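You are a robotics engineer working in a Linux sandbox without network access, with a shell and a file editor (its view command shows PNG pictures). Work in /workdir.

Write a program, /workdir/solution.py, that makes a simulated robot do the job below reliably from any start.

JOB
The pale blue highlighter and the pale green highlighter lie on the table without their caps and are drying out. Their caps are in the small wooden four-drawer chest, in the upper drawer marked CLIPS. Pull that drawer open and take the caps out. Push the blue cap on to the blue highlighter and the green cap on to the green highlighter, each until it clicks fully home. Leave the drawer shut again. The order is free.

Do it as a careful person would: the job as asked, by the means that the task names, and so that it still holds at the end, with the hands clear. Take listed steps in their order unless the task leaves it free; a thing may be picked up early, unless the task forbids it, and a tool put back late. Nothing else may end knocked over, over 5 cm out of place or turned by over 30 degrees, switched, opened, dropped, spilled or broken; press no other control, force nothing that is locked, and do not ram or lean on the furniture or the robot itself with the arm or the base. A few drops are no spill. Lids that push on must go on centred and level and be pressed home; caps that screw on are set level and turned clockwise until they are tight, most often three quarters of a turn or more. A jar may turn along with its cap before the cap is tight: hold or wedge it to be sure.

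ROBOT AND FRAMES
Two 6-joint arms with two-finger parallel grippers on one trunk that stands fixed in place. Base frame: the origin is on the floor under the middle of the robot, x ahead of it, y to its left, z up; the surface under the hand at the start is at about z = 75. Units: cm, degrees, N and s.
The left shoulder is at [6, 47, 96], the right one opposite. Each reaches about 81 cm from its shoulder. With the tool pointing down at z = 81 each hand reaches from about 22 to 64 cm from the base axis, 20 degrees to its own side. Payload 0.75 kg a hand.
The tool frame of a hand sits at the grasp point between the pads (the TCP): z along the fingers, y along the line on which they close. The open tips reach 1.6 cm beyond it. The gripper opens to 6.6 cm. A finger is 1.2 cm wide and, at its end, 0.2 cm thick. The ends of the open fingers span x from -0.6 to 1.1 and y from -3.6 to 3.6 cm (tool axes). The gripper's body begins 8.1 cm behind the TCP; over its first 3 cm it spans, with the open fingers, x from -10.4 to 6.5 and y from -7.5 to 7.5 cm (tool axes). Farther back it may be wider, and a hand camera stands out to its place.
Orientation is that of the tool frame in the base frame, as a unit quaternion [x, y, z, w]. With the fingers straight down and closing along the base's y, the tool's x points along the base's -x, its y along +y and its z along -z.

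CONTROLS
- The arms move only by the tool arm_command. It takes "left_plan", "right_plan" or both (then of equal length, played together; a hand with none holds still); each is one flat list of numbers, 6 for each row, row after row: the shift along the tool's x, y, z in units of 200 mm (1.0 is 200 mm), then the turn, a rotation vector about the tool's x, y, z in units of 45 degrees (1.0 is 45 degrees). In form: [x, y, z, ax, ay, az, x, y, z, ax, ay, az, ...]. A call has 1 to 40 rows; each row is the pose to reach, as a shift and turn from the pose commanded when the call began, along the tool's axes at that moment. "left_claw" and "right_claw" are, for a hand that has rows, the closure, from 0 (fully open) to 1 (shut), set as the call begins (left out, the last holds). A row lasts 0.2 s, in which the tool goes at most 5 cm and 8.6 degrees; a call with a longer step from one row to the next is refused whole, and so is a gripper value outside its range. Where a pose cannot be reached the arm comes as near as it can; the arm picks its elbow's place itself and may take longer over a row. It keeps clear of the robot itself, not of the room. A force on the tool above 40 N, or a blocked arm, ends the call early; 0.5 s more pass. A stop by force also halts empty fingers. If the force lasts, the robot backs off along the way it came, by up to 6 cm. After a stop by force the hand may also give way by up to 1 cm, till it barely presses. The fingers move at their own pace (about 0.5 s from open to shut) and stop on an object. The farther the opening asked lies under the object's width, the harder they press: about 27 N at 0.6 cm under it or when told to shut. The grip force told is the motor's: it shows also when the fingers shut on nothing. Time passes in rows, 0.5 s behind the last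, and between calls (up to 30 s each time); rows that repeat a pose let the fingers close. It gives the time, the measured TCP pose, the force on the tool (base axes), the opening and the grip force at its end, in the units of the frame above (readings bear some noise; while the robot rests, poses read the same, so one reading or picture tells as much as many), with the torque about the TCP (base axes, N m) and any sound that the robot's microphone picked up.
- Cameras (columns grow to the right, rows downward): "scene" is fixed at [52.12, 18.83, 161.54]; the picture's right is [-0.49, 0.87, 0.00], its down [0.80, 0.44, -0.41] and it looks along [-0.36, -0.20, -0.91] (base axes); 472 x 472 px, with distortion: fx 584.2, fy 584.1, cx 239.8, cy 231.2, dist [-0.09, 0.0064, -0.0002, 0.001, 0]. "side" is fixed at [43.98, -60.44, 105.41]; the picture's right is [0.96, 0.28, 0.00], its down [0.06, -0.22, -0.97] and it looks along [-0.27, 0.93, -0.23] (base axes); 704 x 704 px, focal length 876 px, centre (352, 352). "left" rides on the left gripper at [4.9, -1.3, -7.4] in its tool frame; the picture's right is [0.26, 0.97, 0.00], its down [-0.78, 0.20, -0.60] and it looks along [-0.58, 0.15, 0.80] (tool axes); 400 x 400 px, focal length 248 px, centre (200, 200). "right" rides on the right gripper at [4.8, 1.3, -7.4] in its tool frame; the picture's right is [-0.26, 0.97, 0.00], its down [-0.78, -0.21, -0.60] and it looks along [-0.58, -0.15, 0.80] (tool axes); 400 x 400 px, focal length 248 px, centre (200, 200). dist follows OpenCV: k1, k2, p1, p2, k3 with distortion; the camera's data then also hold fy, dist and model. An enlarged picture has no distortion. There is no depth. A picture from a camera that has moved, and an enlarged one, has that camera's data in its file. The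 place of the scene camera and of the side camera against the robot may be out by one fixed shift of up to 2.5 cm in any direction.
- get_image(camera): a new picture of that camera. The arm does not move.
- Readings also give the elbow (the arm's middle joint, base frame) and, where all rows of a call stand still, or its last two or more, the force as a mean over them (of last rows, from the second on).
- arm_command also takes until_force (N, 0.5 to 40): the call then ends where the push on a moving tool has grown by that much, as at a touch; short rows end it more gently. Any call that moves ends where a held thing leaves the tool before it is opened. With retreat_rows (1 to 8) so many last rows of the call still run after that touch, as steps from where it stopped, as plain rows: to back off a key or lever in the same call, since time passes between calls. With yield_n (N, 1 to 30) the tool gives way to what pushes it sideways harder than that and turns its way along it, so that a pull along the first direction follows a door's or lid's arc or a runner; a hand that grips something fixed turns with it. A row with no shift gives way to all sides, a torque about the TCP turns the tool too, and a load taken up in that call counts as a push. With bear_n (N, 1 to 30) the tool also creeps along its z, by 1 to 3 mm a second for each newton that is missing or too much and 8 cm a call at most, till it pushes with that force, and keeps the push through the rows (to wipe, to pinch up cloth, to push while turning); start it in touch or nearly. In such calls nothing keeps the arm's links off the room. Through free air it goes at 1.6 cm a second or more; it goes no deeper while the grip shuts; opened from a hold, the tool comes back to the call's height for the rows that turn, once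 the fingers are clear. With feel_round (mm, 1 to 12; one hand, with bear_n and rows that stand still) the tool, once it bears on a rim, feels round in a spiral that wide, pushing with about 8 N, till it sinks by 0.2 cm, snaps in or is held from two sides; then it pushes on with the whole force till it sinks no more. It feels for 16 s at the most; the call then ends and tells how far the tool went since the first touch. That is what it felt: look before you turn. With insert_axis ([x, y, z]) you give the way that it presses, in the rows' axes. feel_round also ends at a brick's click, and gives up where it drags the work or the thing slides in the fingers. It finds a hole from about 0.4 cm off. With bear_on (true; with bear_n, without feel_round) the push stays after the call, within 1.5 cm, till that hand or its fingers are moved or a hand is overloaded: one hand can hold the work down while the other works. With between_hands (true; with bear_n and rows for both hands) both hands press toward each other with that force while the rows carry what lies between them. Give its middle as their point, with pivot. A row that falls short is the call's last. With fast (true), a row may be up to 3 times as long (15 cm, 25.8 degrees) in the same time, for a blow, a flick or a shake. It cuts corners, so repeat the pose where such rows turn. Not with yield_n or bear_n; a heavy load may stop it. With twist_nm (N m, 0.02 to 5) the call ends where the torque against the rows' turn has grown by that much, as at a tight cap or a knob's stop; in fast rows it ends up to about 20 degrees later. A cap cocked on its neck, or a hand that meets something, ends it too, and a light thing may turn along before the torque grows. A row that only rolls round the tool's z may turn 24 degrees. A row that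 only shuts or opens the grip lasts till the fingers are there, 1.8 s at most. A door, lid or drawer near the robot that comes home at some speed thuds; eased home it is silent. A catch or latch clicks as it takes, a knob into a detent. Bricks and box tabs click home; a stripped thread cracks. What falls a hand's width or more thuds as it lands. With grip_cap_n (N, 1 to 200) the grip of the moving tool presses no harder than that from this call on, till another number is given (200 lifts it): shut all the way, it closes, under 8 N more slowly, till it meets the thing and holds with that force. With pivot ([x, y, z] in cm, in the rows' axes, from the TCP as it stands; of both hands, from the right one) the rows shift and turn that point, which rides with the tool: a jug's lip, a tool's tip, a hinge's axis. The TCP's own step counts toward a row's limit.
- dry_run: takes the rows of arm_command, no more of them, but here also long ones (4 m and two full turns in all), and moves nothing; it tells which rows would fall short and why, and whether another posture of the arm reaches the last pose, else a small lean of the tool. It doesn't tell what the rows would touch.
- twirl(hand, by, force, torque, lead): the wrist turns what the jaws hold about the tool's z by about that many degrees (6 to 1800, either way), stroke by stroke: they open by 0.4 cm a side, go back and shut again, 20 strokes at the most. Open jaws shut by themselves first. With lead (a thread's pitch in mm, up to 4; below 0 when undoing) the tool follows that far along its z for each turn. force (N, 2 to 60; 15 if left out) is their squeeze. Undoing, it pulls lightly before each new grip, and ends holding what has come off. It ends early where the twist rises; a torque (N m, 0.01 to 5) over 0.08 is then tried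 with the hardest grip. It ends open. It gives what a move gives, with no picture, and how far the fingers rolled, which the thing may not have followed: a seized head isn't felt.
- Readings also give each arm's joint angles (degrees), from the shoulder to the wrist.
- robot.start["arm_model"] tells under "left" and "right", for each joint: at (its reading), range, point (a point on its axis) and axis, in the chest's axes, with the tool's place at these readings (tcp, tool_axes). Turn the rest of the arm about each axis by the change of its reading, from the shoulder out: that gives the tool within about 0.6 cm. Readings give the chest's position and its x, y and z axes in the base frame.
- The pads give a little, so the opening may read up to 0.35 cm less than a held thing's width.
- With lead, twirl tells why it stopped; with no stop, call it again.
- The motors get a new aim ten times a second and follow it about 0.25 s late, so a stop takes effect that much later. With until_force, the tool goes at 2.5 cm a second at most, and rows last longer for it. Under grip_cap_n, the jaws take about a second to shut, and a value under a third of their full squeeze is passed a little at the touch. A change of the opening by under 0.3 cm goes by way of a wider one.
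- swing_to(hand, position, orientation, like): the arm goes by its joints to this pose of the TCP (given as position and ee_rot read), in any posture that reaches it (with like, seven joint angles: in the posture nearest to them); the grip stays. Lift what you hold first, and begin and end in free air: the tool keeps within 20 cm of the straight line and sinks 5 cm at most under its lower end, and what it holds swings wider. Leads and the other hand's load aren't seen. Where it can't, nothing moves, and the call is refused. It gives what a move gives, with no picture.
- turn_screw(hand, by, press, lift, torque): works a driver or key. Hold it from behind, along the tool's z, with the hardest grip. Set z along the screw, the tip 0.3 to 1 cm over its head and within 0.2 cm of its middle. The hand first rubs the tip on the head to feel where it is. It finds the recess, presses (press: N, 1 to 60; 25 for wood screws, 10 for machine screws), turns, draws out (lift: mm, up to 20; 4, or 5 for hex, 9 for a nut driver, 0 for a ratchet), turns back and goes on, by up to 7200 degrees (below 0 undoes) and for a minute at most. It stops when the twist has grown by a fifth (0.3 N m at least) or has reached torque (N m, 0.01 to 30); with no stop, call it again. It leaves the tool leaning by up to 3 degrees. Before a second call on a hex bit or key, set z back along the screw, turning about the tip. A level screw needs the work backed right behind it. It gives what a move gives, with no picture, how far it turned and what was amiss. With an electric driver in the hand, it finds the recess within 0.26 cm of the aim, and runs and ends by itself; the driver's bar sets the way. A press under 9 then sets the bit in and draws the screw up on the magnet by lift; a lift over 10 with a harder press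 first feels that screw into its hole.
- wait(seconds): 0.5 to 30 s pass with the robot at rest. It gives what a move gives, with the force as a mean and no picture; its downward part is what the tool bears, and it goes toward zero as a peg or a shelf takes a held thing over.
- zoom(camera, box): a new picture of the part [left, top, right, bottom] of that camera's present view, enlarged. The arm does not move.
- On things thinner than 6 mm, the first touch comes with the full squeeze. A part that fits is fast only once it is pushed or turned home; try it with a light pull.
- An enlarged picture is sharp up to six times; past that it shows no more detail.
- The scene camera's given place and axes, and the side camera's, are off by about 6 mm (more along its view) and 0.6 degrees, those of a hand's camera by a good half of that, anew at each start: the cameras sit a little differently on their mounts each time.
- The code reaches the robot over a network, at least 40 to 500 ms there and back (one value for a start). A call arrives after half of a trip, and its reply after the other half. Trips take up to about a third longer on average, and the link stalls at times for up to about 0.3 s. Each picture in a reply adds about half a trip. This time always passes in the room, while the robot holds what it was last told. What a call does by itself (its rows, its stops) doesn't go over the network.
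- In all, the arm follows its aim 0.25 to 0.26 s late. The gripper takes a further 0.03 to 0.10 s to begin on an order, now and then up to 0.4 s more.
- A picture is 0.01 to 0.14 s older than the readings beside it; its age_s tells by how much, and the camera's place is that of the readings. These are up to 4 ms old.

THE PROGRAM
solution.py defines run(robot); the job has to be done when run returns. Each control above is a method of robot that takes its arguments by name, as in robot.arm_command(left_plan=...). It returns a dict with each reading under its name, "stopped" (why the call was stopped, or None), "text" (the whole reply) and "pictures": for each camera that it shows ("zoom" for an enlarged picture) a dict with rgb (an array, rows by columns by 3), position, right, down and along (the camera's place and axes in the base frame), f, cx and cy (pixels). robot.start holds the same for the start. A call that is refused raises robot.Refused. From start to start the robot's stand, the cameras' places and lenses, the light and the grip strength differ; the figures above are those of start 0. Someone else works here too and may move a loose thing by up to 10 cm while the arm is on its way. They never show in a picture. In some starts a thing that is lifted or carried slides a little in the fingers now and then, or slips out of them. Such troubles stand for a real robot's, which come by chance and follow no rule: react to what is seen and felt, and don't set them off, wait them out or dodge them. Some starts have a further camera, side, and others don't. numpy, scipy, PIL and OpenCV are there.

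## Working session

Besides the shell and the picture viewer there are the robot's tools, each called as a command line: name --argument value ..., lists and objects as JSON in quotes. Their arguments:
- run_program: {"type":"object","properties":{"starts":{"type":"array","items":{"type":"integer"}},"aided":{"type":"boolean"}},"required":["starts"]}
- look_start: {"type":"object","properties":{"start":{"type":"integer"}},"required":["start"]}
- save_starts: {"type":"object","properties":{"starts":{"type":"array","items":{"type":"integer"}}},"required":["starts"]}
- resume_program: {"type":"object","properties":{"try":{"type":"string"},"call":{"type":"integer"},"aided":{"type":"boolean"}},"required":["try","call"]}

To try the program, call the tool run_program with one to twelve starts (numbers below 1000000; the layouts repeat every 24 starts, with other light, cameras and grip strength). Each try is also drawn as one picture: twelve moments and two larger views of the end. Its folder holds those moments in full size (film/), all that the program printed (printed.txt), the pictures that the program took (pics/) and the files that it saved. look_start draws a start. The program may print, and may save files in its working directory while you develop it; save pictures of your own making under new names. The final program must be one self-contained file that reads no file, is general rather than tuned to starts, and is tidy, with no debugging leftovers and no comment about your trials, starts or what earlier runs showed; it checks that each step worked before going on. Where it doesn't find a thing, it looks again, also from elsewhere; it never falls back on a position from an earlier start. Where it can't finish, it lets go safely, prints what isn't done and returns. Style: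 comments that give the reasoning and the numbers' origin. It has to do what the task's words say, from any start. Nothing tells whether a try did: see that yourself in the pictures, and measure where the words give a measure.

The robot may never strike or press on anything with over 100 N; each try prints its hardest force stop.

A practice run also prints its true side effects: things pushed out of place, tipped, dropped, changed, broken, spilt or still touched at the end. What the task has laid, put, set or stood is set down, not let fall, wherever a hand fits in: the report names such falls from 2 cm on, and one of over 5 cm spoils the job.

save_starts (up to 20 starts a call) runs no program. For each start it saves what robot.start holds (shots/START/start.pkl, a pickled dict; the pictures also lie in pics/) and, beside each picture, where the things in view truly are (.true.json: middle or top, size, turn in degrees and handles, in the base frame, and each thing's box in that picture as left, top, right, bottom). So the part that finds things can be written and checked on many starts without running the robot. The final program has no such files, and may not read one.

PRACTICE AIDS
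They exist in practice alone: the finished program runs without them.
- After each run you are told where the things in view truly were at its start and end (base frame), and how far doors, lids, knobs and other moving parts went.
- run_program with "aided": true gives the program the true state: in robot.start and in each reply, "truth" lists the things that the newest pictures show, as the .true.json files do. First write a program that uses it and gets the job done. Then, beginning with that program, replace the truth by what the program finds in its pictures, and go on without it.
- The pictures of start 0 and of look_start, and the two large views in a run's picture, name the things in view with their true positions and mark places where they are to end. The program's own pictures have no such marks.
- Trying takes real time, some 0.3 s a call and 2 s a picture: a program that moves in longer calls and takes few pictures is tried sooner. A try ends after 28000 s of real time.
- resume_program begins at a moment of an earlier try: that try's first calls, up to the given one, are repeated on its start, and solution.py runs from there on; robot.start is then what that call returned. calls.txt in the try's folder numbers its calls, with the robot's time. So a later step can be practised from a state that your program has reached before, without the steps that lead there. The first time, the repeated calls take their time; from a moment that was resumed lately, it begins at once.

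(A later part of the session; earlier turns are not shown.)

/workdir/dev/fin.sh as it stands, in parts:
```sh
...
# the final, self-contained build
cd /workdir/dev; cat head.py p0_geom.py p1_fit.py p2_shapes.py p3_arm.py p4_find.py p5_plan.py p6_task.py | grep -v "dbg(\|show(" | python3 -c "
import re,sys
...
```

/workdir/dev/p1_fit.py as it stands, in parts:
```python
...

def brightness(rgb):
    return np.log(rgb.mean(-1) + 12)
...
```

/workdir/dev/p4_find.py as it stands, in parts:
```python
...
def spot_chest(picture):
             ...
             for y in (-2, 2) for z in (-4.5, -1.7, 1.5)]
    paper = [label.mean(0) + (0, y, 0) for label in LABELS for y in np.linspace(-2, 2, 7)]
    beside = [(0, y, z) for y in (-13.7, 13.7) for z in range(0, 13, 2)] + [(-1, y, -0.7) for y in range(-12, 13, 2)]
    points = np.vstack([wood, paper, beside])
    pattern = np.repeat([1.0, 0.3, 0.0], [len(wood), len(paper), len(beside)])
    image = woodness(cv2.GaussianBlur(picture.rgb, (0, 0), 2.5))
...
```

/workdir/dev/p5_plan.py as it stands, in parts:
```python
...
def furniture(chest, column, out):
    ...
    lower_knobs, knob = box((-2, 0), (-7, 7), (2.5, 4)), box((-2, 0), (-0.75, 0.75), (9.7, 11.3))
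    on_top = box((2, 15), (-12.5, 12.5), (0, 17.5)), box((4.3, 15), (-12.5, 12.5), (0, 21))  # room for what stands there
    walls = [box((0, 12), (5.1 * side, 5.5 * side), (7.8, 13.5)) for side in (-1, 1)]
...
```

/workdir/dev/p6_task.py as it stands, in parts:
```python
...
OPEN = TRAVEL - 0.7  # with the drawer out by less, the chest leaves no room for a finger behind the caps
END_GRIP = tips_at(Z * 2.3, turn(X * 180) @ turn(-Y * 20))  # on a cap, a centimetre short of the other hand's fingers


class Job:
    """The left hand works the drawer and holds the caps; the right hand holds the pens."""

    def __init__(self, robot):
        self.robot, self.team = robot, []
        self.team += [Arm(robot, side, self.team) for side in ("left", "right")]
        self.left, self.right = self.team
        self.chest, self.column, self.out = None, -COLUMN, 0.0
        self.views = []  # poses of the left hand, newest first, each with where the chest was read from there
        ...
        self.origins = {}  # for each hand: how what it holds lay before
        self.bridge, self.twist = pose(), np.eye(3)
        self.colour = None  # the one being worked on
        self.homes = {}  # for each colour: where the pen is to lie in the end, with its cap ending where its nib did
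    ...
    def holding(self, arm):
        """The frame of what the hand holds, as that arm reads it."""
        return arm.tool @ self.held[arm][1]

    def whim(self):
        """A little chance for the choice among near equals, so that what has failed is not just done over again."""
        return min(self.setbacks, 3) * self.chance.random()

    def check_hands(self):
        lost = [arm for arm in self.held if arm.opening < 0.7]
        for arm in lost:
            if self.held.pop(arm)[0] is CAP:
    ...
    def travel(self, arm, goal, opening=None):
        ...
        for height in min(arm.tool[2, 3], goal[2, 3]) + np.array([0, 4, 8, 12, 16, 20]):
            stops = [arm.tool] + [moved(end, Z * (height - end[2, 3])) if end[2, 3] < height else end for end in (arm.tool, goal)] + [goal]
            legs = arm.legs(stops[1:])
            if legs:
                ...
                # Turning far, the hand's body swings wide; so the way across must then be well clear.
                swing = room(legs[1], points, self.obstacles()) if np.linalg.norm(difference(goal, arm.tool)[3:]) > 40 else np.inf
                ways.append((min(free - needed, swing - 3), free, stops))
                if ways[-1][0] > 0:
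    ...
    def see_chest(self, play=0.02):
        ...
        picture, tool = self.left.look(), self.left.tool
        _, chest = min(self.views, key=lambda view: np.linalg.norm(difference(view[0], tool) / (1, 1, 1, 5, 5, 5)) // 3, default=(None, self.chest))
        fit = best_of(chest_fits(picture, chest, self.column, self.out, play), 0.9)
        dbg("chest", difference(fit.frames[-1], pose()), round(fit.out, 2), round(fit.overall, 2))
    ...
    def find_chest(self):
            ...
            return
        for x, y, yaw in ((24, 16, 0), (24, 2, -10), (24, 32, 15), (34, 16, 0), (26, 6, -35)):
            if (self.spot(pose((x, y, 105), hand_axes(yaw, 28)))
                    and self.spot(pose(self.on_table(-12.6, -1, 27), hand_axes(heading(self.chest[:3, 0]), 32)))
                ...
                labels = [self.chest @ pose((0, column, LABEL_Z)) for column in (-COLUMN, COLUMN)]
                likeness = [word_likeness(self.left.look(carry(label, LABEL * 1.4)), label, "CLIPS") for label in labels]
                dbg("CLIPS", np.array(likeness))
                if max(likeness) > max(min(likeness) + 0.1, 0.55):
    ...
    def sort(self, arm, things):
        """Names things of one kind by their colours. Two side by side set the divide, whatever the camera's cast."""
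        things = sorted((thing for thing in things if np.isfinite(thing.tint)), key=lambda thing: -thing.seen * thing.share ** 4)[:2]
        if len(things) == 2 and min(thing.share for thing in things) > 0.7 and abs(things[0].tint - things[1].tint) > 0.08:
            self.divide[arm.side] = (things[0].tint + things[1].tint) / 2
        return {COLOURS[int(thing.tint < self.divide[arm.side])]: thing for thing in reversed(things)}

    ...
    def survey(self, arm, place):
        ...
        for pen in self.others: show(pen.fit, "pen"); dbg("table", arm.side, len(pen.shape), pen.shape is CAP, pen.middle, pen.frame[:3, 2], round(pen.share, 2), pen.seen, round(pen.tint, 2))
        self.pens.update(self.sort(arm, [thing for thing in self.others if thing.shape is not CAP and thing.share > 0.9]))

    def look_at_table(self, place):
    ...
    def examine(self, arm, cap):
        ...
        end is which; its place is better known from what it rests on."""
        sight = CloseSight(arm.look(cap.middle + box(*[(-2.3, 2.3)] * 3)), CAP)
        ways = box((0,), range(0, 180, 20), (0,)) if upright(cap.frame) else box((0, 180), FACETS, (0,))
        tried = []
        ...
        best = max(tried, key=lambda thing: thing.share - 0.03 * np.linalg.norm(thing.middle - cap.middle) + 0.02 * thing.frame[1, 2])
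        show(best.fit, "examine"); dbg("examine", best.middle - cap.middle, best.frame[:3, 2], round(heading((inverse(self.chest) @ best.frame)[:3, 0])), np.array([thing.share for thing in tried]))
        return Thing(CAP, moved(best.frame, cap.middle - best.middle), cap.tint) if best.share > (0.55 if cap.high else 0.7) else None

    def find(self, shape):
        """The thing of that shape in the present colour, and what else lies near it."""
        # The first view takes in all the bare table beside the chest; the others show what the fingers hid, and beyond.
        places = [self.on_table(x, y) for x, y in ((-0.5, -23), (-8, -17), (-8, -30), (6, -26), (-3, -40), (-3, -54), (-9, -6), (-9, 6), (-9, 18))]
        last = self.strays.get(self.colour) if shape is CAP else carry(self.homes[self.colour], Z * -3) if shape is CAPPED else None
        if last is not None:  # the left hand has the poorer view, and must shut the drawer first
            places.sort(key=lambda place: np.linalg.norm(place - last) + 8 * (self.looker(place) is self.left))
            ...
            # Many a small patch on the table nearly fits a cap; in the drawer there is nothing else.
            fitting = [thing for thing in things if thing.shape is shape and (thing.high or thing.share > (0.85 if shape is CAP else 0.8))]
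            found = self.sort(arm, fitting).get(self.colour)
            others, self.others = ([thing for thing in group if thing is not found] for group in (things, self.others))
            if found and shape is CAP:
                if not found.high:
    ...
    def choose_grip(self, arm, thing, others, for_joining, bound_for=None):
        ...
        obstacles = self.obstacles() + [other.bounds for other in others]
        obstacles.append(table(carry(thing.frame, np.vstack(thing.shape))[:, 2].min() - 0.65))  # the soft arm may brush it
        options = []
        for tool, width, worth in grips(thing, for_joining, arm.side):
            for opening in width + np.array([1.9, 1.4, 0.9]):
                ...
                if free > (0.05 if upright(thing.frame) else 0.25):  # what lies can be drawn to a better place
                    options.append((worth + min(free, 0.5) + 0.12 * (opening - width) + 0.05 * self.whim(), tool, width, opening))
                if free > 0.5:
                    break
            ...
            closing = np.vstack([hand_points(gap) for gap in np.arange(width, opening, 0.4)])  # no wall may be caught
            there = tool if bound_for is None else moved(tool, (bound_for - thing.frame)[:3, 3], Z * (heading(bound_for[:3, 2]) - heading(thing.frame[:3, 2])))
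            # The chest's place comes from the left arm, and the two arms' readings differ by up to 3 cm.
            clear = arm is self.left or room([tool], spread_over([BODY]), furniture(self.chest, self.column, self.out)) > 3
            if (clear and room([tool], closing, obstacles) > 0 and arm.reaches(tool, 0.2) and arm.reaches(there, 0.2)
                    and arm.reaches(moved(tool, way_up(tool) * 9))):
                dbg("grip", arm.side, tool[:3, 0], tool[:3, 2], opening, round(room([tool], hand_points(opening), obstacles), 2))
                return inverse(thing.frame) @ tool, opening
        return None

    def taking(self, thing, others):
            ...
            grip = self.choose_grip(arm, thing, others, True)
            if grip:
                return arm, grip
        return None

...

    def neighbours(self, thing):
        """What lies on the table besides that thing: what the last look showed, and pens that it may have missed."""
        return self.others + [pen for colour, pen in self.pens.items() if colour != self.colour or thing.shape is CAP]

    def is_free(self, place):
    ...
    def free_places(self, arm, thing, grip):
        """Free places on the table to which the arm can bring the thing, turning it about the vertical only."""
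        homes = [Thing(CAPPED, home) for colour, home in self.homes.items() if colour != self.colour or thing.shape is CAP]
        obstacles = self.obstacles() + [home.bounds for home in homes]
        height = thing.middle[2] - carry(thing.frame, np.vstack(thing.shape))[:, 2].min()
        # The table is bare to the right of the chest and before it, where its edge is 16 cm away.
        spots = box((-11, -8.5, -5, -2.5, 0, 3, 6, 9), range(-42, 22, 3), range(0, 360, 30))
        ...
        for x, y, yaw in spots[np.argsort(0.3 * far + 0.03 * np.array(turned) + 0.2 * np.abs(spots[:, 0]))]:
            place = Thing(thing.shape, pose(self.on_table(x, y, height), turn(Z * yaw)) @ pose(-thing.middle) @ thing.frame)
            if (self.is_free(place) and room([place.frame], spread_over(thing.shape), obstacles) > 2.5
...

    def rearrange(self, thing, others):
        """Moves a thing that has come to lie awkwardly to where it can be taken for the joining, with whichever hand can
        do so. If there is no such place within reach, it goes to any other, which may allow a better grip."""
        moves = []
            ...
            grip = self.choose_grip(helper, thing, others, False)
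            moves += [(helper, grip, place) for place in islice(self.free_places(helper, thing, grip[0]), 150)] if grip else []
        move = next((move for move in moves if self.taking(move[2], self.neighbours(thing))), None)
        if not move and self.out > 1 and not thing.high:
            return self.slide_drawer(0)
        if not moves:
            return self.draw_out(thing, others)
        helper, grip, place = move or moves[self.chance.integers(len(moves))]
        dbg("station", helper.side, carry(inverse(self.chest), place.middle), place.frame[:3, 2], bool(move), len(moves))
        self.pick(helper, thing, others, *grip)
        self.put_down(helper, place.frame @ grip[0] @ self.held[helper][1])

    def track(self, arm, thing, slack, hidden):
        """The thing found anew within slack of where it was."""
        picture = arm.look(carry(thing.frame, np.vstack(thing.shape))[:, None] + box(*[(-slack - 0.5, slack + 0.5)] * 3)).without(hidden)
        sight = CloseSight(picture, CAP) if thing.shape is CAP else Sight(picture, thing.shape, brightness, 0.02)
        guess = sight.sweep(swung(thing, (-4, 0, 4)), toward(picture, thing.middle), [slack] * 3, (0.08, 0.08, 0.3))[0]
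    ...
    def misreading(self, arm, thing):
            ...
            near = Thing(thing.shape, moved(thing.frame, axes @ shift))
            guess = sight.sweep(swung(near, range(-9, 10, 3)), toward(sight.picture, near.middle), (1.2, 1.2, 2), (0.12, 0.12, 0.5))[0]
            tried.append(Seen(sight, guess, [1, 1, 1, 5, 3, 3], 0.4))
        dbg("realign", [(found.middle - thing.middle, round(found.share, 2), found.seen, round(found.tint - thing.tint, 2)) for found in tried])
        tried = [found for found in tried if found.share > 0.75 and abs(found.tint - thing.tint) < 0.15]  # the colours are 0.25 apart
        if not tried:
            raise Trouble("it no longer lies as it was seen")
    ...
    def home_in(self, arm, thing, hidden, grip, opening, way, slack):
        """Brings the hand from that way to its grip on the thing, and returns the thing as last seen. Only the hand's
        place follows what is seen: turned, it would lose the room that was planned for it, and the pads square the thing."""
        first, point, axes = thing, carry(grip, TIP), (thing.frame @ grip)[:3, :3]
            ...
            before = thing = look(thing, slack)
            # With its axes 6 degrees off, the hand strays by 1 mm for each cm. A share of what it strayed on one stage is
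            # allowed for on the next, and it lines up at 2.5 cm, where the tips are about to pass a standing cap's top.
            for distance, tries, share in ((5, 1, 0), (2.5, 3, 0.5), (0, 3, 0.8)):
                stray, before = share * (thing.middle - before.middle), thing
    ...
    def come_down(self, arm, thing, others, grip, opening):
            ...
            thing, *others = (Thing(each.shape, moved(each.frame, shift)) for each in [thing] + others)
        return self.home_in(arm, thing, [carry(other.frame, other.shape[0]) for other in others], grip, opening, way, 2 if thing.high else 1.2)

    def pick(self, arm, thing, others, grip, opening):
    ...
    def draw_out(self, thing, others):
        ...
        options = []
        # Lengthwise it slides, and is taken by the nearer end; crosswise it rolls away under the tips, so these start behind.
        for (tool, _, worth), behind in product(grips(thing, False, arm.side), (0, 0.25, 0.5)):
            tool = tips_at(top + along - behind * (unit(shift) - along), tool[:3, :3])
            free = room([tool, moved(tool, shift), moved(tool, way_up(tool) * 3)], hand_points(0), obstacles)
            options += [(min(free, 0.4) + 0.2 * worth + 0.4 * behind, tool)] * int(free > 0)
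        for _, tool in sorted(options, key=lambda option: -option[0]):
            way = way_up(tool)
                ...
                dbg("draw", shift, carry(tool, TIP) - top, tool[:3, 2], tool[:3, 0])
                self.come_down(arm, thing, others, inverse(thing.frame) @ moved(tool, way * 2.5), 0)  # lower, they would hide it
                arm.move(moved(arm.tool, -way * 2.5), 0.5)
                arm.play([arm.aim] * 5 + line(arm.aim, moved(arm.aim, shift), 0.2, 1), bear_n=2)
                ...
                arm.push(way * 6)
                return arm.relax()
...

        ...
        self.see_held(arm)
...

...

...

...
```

```bash
cd /workdir/dev; cat > /tmp/e2.py <<'E'
from ed import *
sub('p5_plan.py','''  # room for what stands there''','''  # for what stands there''')
f='p6_task.py'
sub(f,'''        self.bridge, self.twist = pose(), np.eye(3)
''','''        self.bridge = pose()  # turns the right arm's readings into the left's while the hands are together
        self.twist = np.eye(3)  # how the cap is to be turned against the pen: not at all, or half round
''')
sub(f,'''        """The frame of what the hand holds, as that arm reads it."""
        return arm.tool @ self.held[arm][1]
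''','''        """The frame of what the hand holds, as that arm reads it."""
        return arm.tool @ self.held[arm][1]

    def bringing(self, arm, place):
        """The hand's pose at which what it holds is at that place."""
        return place @ inverse(self.held[arm][1])
''')
sub(f,'''        lost = [arm for arm in self.held if arm.opening < 0.7]
''','''        lost = [arm for arm in self.held if arm.opening < 0.7]  # the thin way, less what the pads give, is 0.85
''')
sub(f,'''            stops = [arm.tool] + [moved(end, Z * (height - end[2, 3])) if end[2, 3] < height else end for end in (arm.tool, goal)] + [goal]
''','''            raised = [moved(end, Z * (height - end[2, 3])) if end[2, 3] < height else end for end in (arm.tool, goal)]
            stops = [arm.tool, *raised, goal]
''')
sub(f,'''                swing = room(legs[1], points, self.obstacles()) if np.linalg.norm(difference(goal, arm.tool)[3:]) > 40 else np.inf
''','''                far = np.linalg.norm(difference(goal, arm.tool)[3:]) > 40
                swing = room(legs[1], points, self.obstacles()) if far else np.inf
''')
sub(f,'''        _, chest = min(self.views, key=lambda view: np.linalg.norm(difference(view[0], tool) / (1, 1, 1, 5, 5, 5)) // 3, default=(None, self.chest))
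''','''        # The arm's error changes with its posture, so the best guess is the newest one from about this pose.
        _, chest = min(self.views, default=(None, self.chest),
                       key=lambda view: np.linalg.norm(difference(view[0], tool) / (1, 1, 1, 5, 5, 5)) // 3)
''')
sub(f,'''        for x, y, yaw in ((24, 16, 0), (24, 2, -10), (24, 32, 15), (34, 16, 0), (26, 6, -35)):
''','''        # These views cover the table ahead of the left arm; the second look is from where all the front shows.
        for x, y, yaw in ((24, 16, 0), (24, 2, -10), (24, 32, 15), (34, 16, 0), (26, 6, -35)):
''')
sub(f,'''                likeness = [word_likeness(self.left.look(carry(label, LABEL * 1.4)), label, "CLIPS") for label in labels]
''','''                likeness = [word_likeness(self.left.look(carry(at, LABEL * 1.4)), at, "CLIPS") for at in labels]
''')
sub(f,'''        things = sorted((thing for thing in things if np.isfinite(thing.tint)), key=lambda thing: -thing.seen * thing.share ** 4)[:2]
        if len(things) == 2 and min(thing.share for thing in things) > 0.7 and abs(things[0].tint - things[1].tint) > 0.08:
            self.divide[arm.side] = (things[0].tint + things[1].tint) / 2
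''','''        things = [thing for thing in things if np.isfinite(thing.tint)]
        things = sorted(things, key=lambda thing: -thing.seen * thing.share ** 4)[:2]
        tints = [thing.tint for thing in things if thing.share > 0.7]
        if len(tints) == 2 and np.ptp(tints) > 0.08:
            self.divide[arm.side] = np.mean(tints)
''')
sub(f,'''        self.pens.update(self.sort(arm, [thing for thing in self.others if thing.shape is not CAP and thing.share > 0.9]))
''','''        pens = [thing for thing in self.others if thing.shape is not CAP and thing.share > 0.9]
        self.pens.update(self.sort(arm, pens))
''')
sub(f,'''arm.look(cap.middle + box(*[(-2.3, 2.3)] * 3))''','''arm.look(cap.middle + cube(2.3))''')
between(f,'''        ways = box((0,), range(0, 180, 20), (0,)) if upright''','''        show(best.fit, "examine")''','''        if upright(cap.frame):
            flips, spins, yaws = (0,), range(0, 180, 20), (-7, 0, 7)
        else:
            flips, spins, yaws = (0, 180), FACETS, range(-40, 41, 5)
        view, tried = toward(sight.picture, cap.middle), []
        for flip, spin in product(flips, spins):
            axes = cap.frame[:3, :3] @ turn(X * flip) @ turn(Z * spin)
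            guesses = [pose(cap.middle, turn(Z * yaw) @ axes) @ pose(-middle_of(CAP)) for yaw in yaws]
            guess = sight.sweep(guesses, view, (0.35, 0.35, 1.5), (0.07, 0.07, 0.75))[0]
            tried.append(Seen(sight, guess, [1, 1, 1, 1.5, 1.5, 5], 0.15))
        # A fit that has moved far has taken a shadow for part of the cap. In doubt, it lies as is easiest to take.
        best = max(tried, key=lambda found: (found.share - 0.03 * np.linalg.norm(found.middle - cap.middle)
                                             + 0.02 * found.frame[1, 2]))
''')
sub(f,'''        return Thing(CAP, moved(best.frame, cap.middle - best.middle), cap.tint) if best.share > (0.55 if cap.high else 0.7) else None
''','''        if best.share > (0.55 if cap.high else 0.7):  # the drawer's shade takes some edges away
            return Thing(CAP, moved(best.frame, cap.middle - best.middle), cap.tint)
        return None
''')
between(f,'''        # The first view takes in all the bare table''','''        if last is not None:''','''        places = [self.on_table(x, y) for x, y in self.VIEWS]
        last = self.strays.get(self.colour) if shape is CAP else None
        if shape is CAPPED:
            last = carry(self.homes[self.colour], Z * -3)
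''')
sub(f,'''    """The left hand works the drawer and holds the caps; the right hand holds the pens."""

''','''    """The left hand works the drawer and holds the caps; the right hand holds the pens."""

    # Places on the table to look at, from the chest's foot. The first view takes in all the bare table beside the
    # chest; the others show what the fingers hid, what lies beyond, and the strip before the chest.
    VIEWS = (-0.5, -23), (-8, -17), (-8, -30), (6, -26), (-3, -40), (-3, -54), (-9, -6), (-9, 6), (-9, 18)

''')
sub(f,'''            fitting = [thing for thing in things if thing.shape is shape and (thing.high or thing.share > (0.85 if shape is CAP else 0.8))]
            found = self.sort(arm, fitting).get(self.colour)
            others, self.others = ([thing for thing in group if thing is not found] for group in (things, self.others))
''','''            enough = 0.85 if shape is CAP else 0.8
            fitting = [thing for thing in things if thing.shape is shape and (thing.high or thing.share > enough)]
            found = self.sort(arm, fitting).get(self.colour)
            others, self.others = ([thing for thing in group if thing is not found] for group in (things, self.others))
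''')
sub(f,'''        obstacles.append(table(carry(thing.frame, np.vstack(thing.shape))[:, 2].min() - 0.65))  # the soft arm may brush it
''','''        obstacles.append(table(thing.corners[:, 2].min() - 0.65))  # the soft arm may brush what the thing rests on
''')
sub(f,'''                    options.append((worth + min(free, 0.5) + 0.12 * (opening - width) + 0.05 * self.whim(), tool, width, opening))
''','''                    score = worth + min(free, 0.5) + 0.12 * (opening - width) + 0.05 * self.whim()
                    options.append((score, tool, width, opening))
''')
between(f,'''            there = tool if bound_for is None else moved(''','''                dbg("grip"''','''            there = tool
            if bound_for is not None:
                there = moved(tool, (bound_for - thing.frame)[:3, 3], yaw_between(thing.frame, bound_for))
            # The chest's place comes from the left arm, and the two arms' readings differ by up to 3 cm.
            clear = arm is self.left or room([tool], spread_over([BODY]), chest) > 3
            if (clear and room([tool], closing, obstacles) > 0 and arm.reaches(tool, 0.2) and arm.reaches(there, 0.2)
                    and arm.reaches(moved(tool, way_up(tool) * 9))):
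''')
sub(f,'''        options = []
        for tool, width, worth in grips(thing, for_joining, arm.side):''','''        chest, options = furniture(self.chest, self.column, self.out), []
        for tool, width, worth in grips(thing, for_joining, arm.side):''')
sub(f,'''        homes = [Thing(CAPPED, home) for colour, home in self.homes.items() if colour != self.colour or thing.shape is CAP]
        obstacles = self.obstacles() + [home.bounds for home in homes]
        height = thing.middle[2] - carry(thing.frame, np.vstack(thing.shape))[:, 2].min()
''','''        obstacles = self.obstacles() + [Thing(CAPPED, home).bounds for home in self.apart(self.homes, thing)]
        height = thing.middle[2] - thing.corners[:, 2].min()
''')
sub(f,'''    def neighbours(self, thing):
        """What lies on the table besides that thing: what the last look showed, and pens that it may have missed."""
        return self.others + [pen for colour, pen in self.pens.items() if colour != self.colour or thing.shape is CAP]
''','''    def apart(self, pens, thing):
        """Of entries for the pens by colour, those that are not for the thing itself."""
        return [entry for colour, entry in pens.items() if colour != self.colour or thing.shape is CAP]

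    def neighbours(self, thing):
        """What lies on the table besides that thing: what the last look showed, and pens that it may have missed."""
        return self.others + self.apart(self.pens, thing)
''')
between(f,'''            place = Thing(thing.shape, pose(self.on_table(x, y, height), turn(Z * yaw))''','''    def rearrange(''','''            frame = pose(self.on_table(x, y, height), turn(Z * yaw)) @ pose(-thing.middle) @ thing.frame
            place, tool = Thing(thing.shape, frame), frame @ grip
            if (self.is_free(place) and room([frame], spread_over(thing.shape), obstacles) > 2.5
                    and room([tool], hand_points(4), obstacles) > 1 and arm.reaches(tool, 0.2)):
                yield place

''')
sub(f,'''        """Moves a thing that has come to lie awkwardly to where it can be taken for the joining, with whichever hand can
        do so. If there is no such place within reach, it goes to any other, which may allow a better grip."""''',
'''        """Moves a thing that has come to lie awkwardly to where it can be taken for the joining, with whichever hand
        can do so. If there is no such place within reach, it goes to any other, which may allow a better grip."""''')
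sub(f,'''            moves += [(helper, grip, place) for place in islice(self.free_places(helper, thing, grip[0]), 150)] if grip else []
''','''            if grip:
                moves += [(helper, grip, place) for place in islice(self.free_places(helper, thing, grip[0]), 150)]
''')
sub(f,'''            return self.slide_drawer(0)
        if not moves:
            return self.draw_out(thing, others)
        helper, grip, place = move or moves[self.chance.integers(len(moves))]
        dbg("station", helper.side, carry(inverse(self.chest), place.middle), place.frame[:3, 2], bool(move), len(moves))
        self.pick(helper, thing, others, *grip)
        self.put_down(helper, place.frame @ grip[0] @ self.held[helper][1])
''','''            self.slide_drawer(0)  # it may be the drawer that is in the way
        elif not moves:
            self.draw_out(thing, others)
        else:
            helper, grip, place = move or moves[self.chance.integers(len(moves))]
            dbg("station", helper.side, carry(inverse(self.chest), place.middle), place.frame[:3, 2], bool(move), len(moves))
            self.pick(helper, thing, others, *grip)
            self.put_down(helper, place.frame @ grip[0] @ self.held[helper][1])
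''')
sub(f,'''        picture = arm.look(carry(thing.frame, np.vstack(thing.shape))[:, None] + box(*[(-slack - 0.5, slack + 0.5)] * 3)).without(hidden)
''','''        picture = arm.look(thing.corners[:, None] + cube(slack + 0.5)).without(hidden)
''')
sub(f,'''            guess = sight.sweep(swung(near, range(-9, 10, 3)), toward(sight.picture, near.middle), (1.2, 1.2, 2), (0.12, 0.12, 0.5))[0]
''','''            view = toward(sight.picture, near.middle)
            guess = sight.sweep(swung(near, range(-9, 10, 3)), view, (1.2, 1.2, 2), (0.12, 0.12, 0.5))[0]
''')
sub(f,'''        tried = [found for found in tried if found.share > 0.75 and abs(found.tint - thing.tint) < 0.15]  # the colours are 0.25 apart
''','''        # It must be the same colour; the two tints are 0.25 apart.
        tried = [found for found in tried if found.share > 0.75 and abs(found.tint - thing.tint) < 0.15]
''')
sub(f,'''        """Brings the hand from that way to its grip on the thing, and returns the thing as last seen. Only the hand's
        place follows what is seen: turned, it would lose the room that was planned for it, and the pads square the thing."""''',
'''        """Brings the hand from that way to its grip on the thing, and returns the thing as last seen. Only its place
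        follows what is seen: turned, it would lose the room that was planned for it; the pads square the thing."""''')
sub(f,'''            # With its axes 6 degrees off, the hand strays by 1 mm for each cm. A share of what it strayed on one stage is
            # allowed for on the next, and it lines up at 2.5 cm, where the tips are about to pass a standing cap's top.
''','''            # With its axes 6 degrees off, the hand strays by 1 mm for each cm. A share of what it strayed on one stage
            # is allowed for on the next. It lines up at 2.5 cm, where the tips are about to pass a standing cap's top.
''')
sub(f,'''        return self.home_in(arm, thing, [carry(other.frame, other.shape[0]) for other in others], grip, opening, way, 2 if thing.high else 1.2)
''','''        hidden = [carry(other.frame, other.shape[0]) for other in others]
        return self.home_in(arm, thing, hidden, grip, opening, way, 2 if thing.high else 1.2)
''')
sub(f,'''        # Lengthwise it slides, and is taken by the nearer end; crosswise it rolls away under the tips, so these start behind.
''','''        # Lengthwise it slides, and is taken by the nearer end; crosswise it rolls on ahead, so the tips start behind.
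''')
sub(f,'''            options += [(min(free, 0.4) + 0.2 * worth + 0.4 * behind, tool)] * int(free > 0)
''','''            if free > 0:
                options.append((min(free, 0.4) + 0.2 * worth + 0.4 * behind, tool))
''')
sub(f,'''                self.come_down(arm, thing, others, inverse(thing.frame) @ moved(tool, way * 2.5), 0)  # lower, they would hide it
''','''                above = moved(tool, way * 2.5)  # lower down, the shut fingers hide the thing
                self.come_down(arm, thing, others, inverse(thing.frame) @ above, 0)
''')
sub(f,'''                return arm.relax()
''','''                arm.relax()
                return
''')
sub(f,'''        self.travel(arm, moved(place @ inverse(self.held[arm][1]), Z * 3.5))
        self.see_held(arm)
        arm.move(moved(place @ inverse(self.held[arm][1]), Z * 2), 0.8)
''','''        self.travel(arm, moved(self.bringing(arm, place), Z * 3.5))
        self.see_held(arm)
        arm.move(moved(self.bringing(arm, place), Z * 2), 0.8)
''')
sub(f,'''        """Finds how the thing sits in the fingers now, and tells by how many degrees it has pivoted between the pads."""''',
'''        """Finds how the thing sits in the fingers now, and tells by how many degrees it has pivoted between them."""''')
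between(f,'''        guesses = [(0, frame, self.holding(arm))]''','''        show(fit, "held")''','''        guesses = [(0, frame, self.holding(arm))]  # each with how much better than the first it must fit
        for start in starts:
            pivoted = [arm.tool @ pose(TIP, turn(Y * pitch)) @ pose(-TIP) @ start for pitch in range(-42, 43, 3)]
            guess = sight.sweep(pivoted, arm.tool[:3, :3], (1.3, 0.08, 1.3), (0.08, 0.08, 0.08))[0]
            guesses.append((0.03 if start is frame else 0.06, start, guess))
        fits = [(doubt, start, fit_near(sight, guess, [0.3, 0.1, 0.3, 2, 5, 2])) for doubt, start, guess in guesses]
        _, start, fit = max(fits, key=lambda entry: entry[2].overall - entry[0])
''')
sub('p1_fit.py','''def brightness(''','''def fit_near(sight, guess, spread):
    """The fit of one shape from a guess that is within a few px."""
    return Fit([sight], lambda x: [nudged(guess, x)], spread, (6, 4, 3, 3))


def brightness(''')
sub(f,'''                    yield Fit([near], lambda x, guess=guess: [nudged(guess, x)], [0.5, 0.5, 0.5, 3, 3, 3], (6, 4, 3, 3))
''','''                    yield fit_near(near, guess, [0.5, 0.5, 0.5, 3, 3, 3])
''')
sub(f,'''        spins = [180 - heading(carry(inverse(frame), arm.mount[:3, 3] * (1, 0, 1))) for arm, frame in ((self.right, pen), (self.left, cap))]
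''','''        spins = [180 - heading(carry(inverse(frame), arm.mount[:3, 3] * (1, 0, 1)))
                 for arm, frame in ((self.right, pen), (self.left, cap))]
''')
sub(f,'''        for x, y, height in box((-1, -4, -7, -10), (-22, -25, -28, -31), (11, 13, 15, 17, 20, 23)):''','''        for x, y, height in product((-1, -4, -7, -10), (-22, -25, -28, -31), (11, 13, 15, 17, 20, 23)):''')
sub(f,'''            for yaw, rise, _ in box((-20, -10, 0, 10), (5, 15, 25, 35), (0,)):''','''            for yaw, rise in product((-20, -10, 0, 10), (5, 15, 25, 35)):''')
sub(f,'''                options.append((height - apart + 0.6 * abs(x + 2) + 0.05 * (abs(yaw) + abs(rise - 20)) + 2 * self.whim(), frame, tools))
        for _, frame, (right, *lefts) in sorted(options, key=lambda option: option[0]):
            if (room(lefts + [right], points, obstacles) > 2.5 and room(lefts, points, hand_boxes(right)) > 0
                    and self.right.reaches(right, 0.5) and self.left.reaches(lefts[0], 1) and self.left.reaches(lefts[1], 0.5)):
''','''                cost = height - apart + 0.6 * abs(x + 2) + 0.05 * (abs(yaw) + abs(rise - 20)) + 2 * self.whim()
                options.append((cost, frame, tools))
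        for _, frame, (right, near, far) in sorted(options, key=lambda option: option[0]):
            if (room([right, near, far], points, obstacles) > 2.5 and room([near, far], points, hand_boxes(right)) > 0
                    and self.right.reaches(right, 0.5) and self.left.reaches(near, 1) and self.left.reaches(far, 0.5)):
''')
sub(f,'''        """Brings the left hand to 7 cm before what the right hand holds: with its cap, or open and ready to take one."""''',
'''        """Brings the left hand to 7 cm before what the right hand holds: with its cap, or open to take one."""''')
sub(f,'''hand_boxes(frame @ inverse(self.held[right][1]))) < 3:''','''hand_boxes(self.bringing(right, frame))) < 3:''')
sub(f,'''            self.travel(right, frame @ inverse(self.held[right][1]))''','''            self.travel(right, self.bringing(right, frame))''')
sub(f,'''        ends, roots = ([carry(inverse(self.held[right][1]), solid) for solid in part] for part in fingers(right.opening))
''','''        hand = inverse(self.held[right][1])
        ends, roots = ([carry(hand, solid) for solid in part] for part in fingers(right.opening))
''')
sub(f,'''        self.take_hold(self.left, self.home_in(self.left, cap, self.fingers_of(self.right, self.bridge), grip, 3.4, way, 1.5), 3.4, way)
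''','''        cap = self.home_in(self.left, cap, self.fingers_of(self.right, self.bridge), grip, END_OPENING, way, 1.5)
        self.take_hold(self.left, cap, END_OPENING, way)
''')
sub(f,'''(inverse(END_GRIP), 3.4)''','''(inverse(END_GRIP), END_OPENING)''')
sub(f,'''None if left in self.held else 3.4)''','''None if left in self.held else END_OPENING)''')
sub(f,'''a centimetre short of the other hand's fingers
''','''a centimetre short of the other hand's fingers
END_OPENING = WIDE + 1.9  # nearly a centimetre of play on each side
''')
between(f,'''        for arm, other, pen_here, cap_here, across in (''','''            sights += [''','''        for arm, pen_here, cap_here, across in ((right, pen, inverse(bridge) @ cap, inverse(bridge)),
                                                (left, bridge @ pen, cap, bridge)):
            picture = arm.look(np.vstack([carry(pen_here, box((-1.5, 1.5), (-1.5, 1.5), (-4,))),
                                          carry(cap_here, box((-1, 1), (-1, 1), (CAP_LENGTH + 0.5,)))]))
            picture = picture.without(self.fingers_of(self.other(arm), across))
''')
sub(f,'''            scores = np.array([sights[1].scores(inverse(one) @ cap, -shifts @ one[:3, :3], step) + sights[2].scores(one @ pen, shifts, step)
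                               for one in tried])
''','''            scores = np.array([sights[1].scores(inverse(one) @ cap, -shifts @ one[:3, :3], step)
                               + sights[2].scores(one @ pen, shifts, step) for one in tried])
''')
sub(f,'''                new_pen, new_cap, new_bridge = nudged(pen, x[:6]), nudged(cap, x[6:12]), start @ nudged(pen, x[12:]) @ inverse(pen)
''','''                new_pen, new_cap = nudged(pen, x[:6]), nudged(cap, x[6:12])
                new_bridge = start @ nudged(pen, x[12:]) @ inverse(pen)
''')
sub(f,'''            return Fit(sights, place, [0.1, 0.05, 0.1, 1, 1, 1] * 2 + [0.3] * 3 + [min(4 * slack ** 1.5, 3)] * 3, (7, 5, 4, 3, 3))
''','''            # Each sits nearly fast in its fingers; what is uncertain is how the hands stand to each other.
            spread = [0.1, 0.05, 0.1, 1, 1, 1] * 2 + [0.3] * 3 + [min(4 * slack ** 1.5, 3)] * 3
            return Fit(sights, place, spread, (7, 5, 4, 3, 3))
''')
sub(f,'''        return moved(self.bridge @ self.holding(self.right) @ pose(Z * gap, self.twist), shift) @ inverse(self.held[self.left][1])
''','''        pen = self.bridge @ self.holding(self.right)
        return self.bringing(self.left, moved(pen @ pose(Z * gap, self.twist), shift))
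''')
sub(f,'''            plans = [[moved(aim, *np.split(strain * force, 2)) for force in np.linspace(start, end, 7)[1:]] for aim, strain in zip(aims, strains)]
''','''            plans = [[moved(aim, *np.split(strain * force, 2)) for force in np.linspace(start, end, 7)[1:]]
                     for aim, strain in zip(aims, strains)]
''')
between(f,'''        self.calibrate(self.right, [pose(''','''    def lay_back(''','''        """Calibrates each camera high over the table on its own side, from other places too if need be."""
        for arm, z, views in ((self.right, 101, ((38, -20, 12), (42, -28, 30), (34, -12, 45))),
                              (self.left, 105, ((24, 16, 28), (30, 24, 40), (26, 6, 15)))):
            self.calibrate(arm, [pose((x, y, z), hand_axes(0, lean)) for x, y, lean in views])

''')
sub(f,'''                place = pose(home[:3, 3], turn(Z * (heading(home[:3, 2]) - heading(origin[:3, 2]))) @ origin[:3, :3])
                if self.out > 1 and room([place @ inverse(self.held[right][1])], hand_points(WIDE), self.obstacles()) < 2:
''','''                place = pose(home[:3, 3], turn(yaw_between(origin, home)) @ origin[:3, :3])
                if self.out > 1 and room([self.bringing(right, place)], hand_points(WIDE), self.obstacles()) < 2:
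''')
sub(f,'''            if pen.frame[:3, 2] @ home[:3, 2] < 0:  # capped, it looks the same both ways, and a fall does not swing it far
''','''            if pen.frame[:3, 2] @ home[:3, 2] < 0:  # capped, it looks the same both ways; a fall does not swing it far
''')
E
python3 -c "exec(open('/tmp/e2.py').read())"; for f in p[0-6]*.py; do awk -v f=$f 'length>120 && !/dbg\(|show\(/ {print substr(f,1,2)":"NR": "$0}' $f; done; ./fin.sh /tmp/final.py
cat > lint.py <<'E'
import ast,sys,symtable,builtins,re
src=open(sys.argv[1]).read(); t=ast.parse(src)
top=symtable.symtable(src,'f','exec'); G={s.get_name() for s in top.get_symbols() if s.is_assigned() or s.is_imported() or s.is_namespace()}
def walk(tb,path):
    for s in tb.get_symbols():
        n=s.get_name()
        if s.is_global() and s.is_referenced() and n not in G and not hasattr(builtins,n): print('UNDEFINED',path,n)
    for c in tb.get_children(): walk(c,path+'.'+c.get_name())
walk(top,'')
names=[n.id for n in ast.walk(t) if isinstance(n,ast.Name) and isinstance(n.ctx,ast.Load)]+[n.attr for n in ast.walk(t) if isinstance(n,ast.Attribute) and isinstance(n.ctx,ast.Load)]
for n in ast.walk(t):
    if isinstance(n,(ast.FunctionDef,ast.ClassDef)) and n.name not in names and not n.name.startswith('__'): print('unused def',n.name)
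    if isinstance(n,ast.Attribute) and isinstance(n.ctx,ast.Store) and n.attr not in names: print('unused attr',n.attr)
    if isinstance(n,ast.FunctionDef):
        L={x.id for x in ast.walk(n) if isinstance(x,ast.Name) and isinstance(x.ctx,ast.Load)}
        S={x.id for x in ast.walk(n) if isinstance(x,ast.Name) and isinstance(x.ctx,ast.Store)}|{a.arg for a in n.args.args}
        for v in S-L-{'_','self'}: print('unused local',n.name,v)
        for v in S&G: print('shadows',n.name,v)
for g in G:
    if g not in names: print('unused global',g)
for k,l in enumerate(src.split('\n')):
    if re.search(r'trial|earlier run|start \d|debug|dbg|TODO|practice',l): print('WORD',k+1,l)
E
python3 lint.py /tmp/final.py
```

```text
1950 /tmp/final.py
shadows hand_axes yaw
shadows outline side
shadows wireframe side
shadows box z
shadows box y
shadows stacked z
shadows stacked y
shadows octagon y
shadows fingers side
shadows fingers y
shadows spot_chest paper
shadows spot_chest side
shadows spot_chest y
shadows spot_chest yaw
shadows spot_chest z
shadows swung yaw
shadows inner_points z
shadows furniture side
shadows grips side
unused def run
shadows fall side
shadows fall side
shadows solid side
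shadows solid y
shadows __init__ side
shadows __init__ side
shadows on_table y
shadows check_hands y
shadows park z
shadows park y
shadows find_chest yaw
shadows find_chest y
shadows examine yaw
shadows find y
shadows free_places yaw
shadows free_places y
shadows draw_out yaw
shadows plan_meeting yaw
shadows plan_meeting y
shadows insert z
shadows insert y
shadows prepare z
shadows prepare y
unused global run
```

```bash
cd /workdir/dev; cat > /tmp/e3.py <<'E'
from ed import *
f='p4_find.py'
sub(f,'''    paper = [label.mean(0)''','''    labels = [label.mean(0)''')
sub(f,'''np.vstack([wood, paper, beside])''','''np.vstack([wood, labels, beside])''')
sub(f,'''[len(wood), len(paper), len(beside)])''','''[len(wood), len(labels), len(beside)])  # how wood-coloured each is''')
f='p6_task.py'
sub(f,'''            except Trouble as trouble:
''','''            except (Trouble, ValueError) as trouble:  # the second from a fit that has nothing in view to work on
''')
sub('lint.py',"def walk(tb,path):","G-={'side','y','z','yaw'}\ndef walk(tb,path):")
E
python3 -c "exec(open('/tmp/e3.py').read())"; ./fin.sh; python3 lint.py ../solution.py; awk 'length>120' ../solution.py; sed -n 1,30p ../solution.py
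```

```text
1950 ../solution.py
UNDEFINED  y
UNDEFINED  z
UNDEFINED  side
UNDEFINED  yaw
unused def run
unused global run
"""Caps two highlighters with the caps from the drawer marked CLIPS, lays them back and shuts the drawer.

The left hand finds the chest, reads its labels, pulls the drawer open and takes a cap; the right hand takes the pen
of that colour. The hands meet low over the table, lead the nib into the cap and press till it snaps.

The arms read their poses up to 2 cm and 6 degrees off, and their forces 10 N or more, while the nib has 2 mm of play.
So every place comes from the hands' own cameras, from ever nearer, by laying known shapes on the edges in their
pictures. A step that does not work out raises Trouble, and the job goes on from how things are found to be then.
"""

import copy
from contextlib import suppress
from functools import partial
from itertools import islice, product

import cv2
import numpy as np
from scipy.ndimage import gaussian_filter1d, map_coordinates
from scipy.spatial import ConvexHull
from scipy.spatial.transform import Rotation

X, Y, Z = np.eye(3)


# ---------------------------------------------------------------- poses (4 x 4 matrices; cm, degrees)

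def turn(vector):
    return Rotation.from_rotvec(vector, degrees=True).as_matrix()
```

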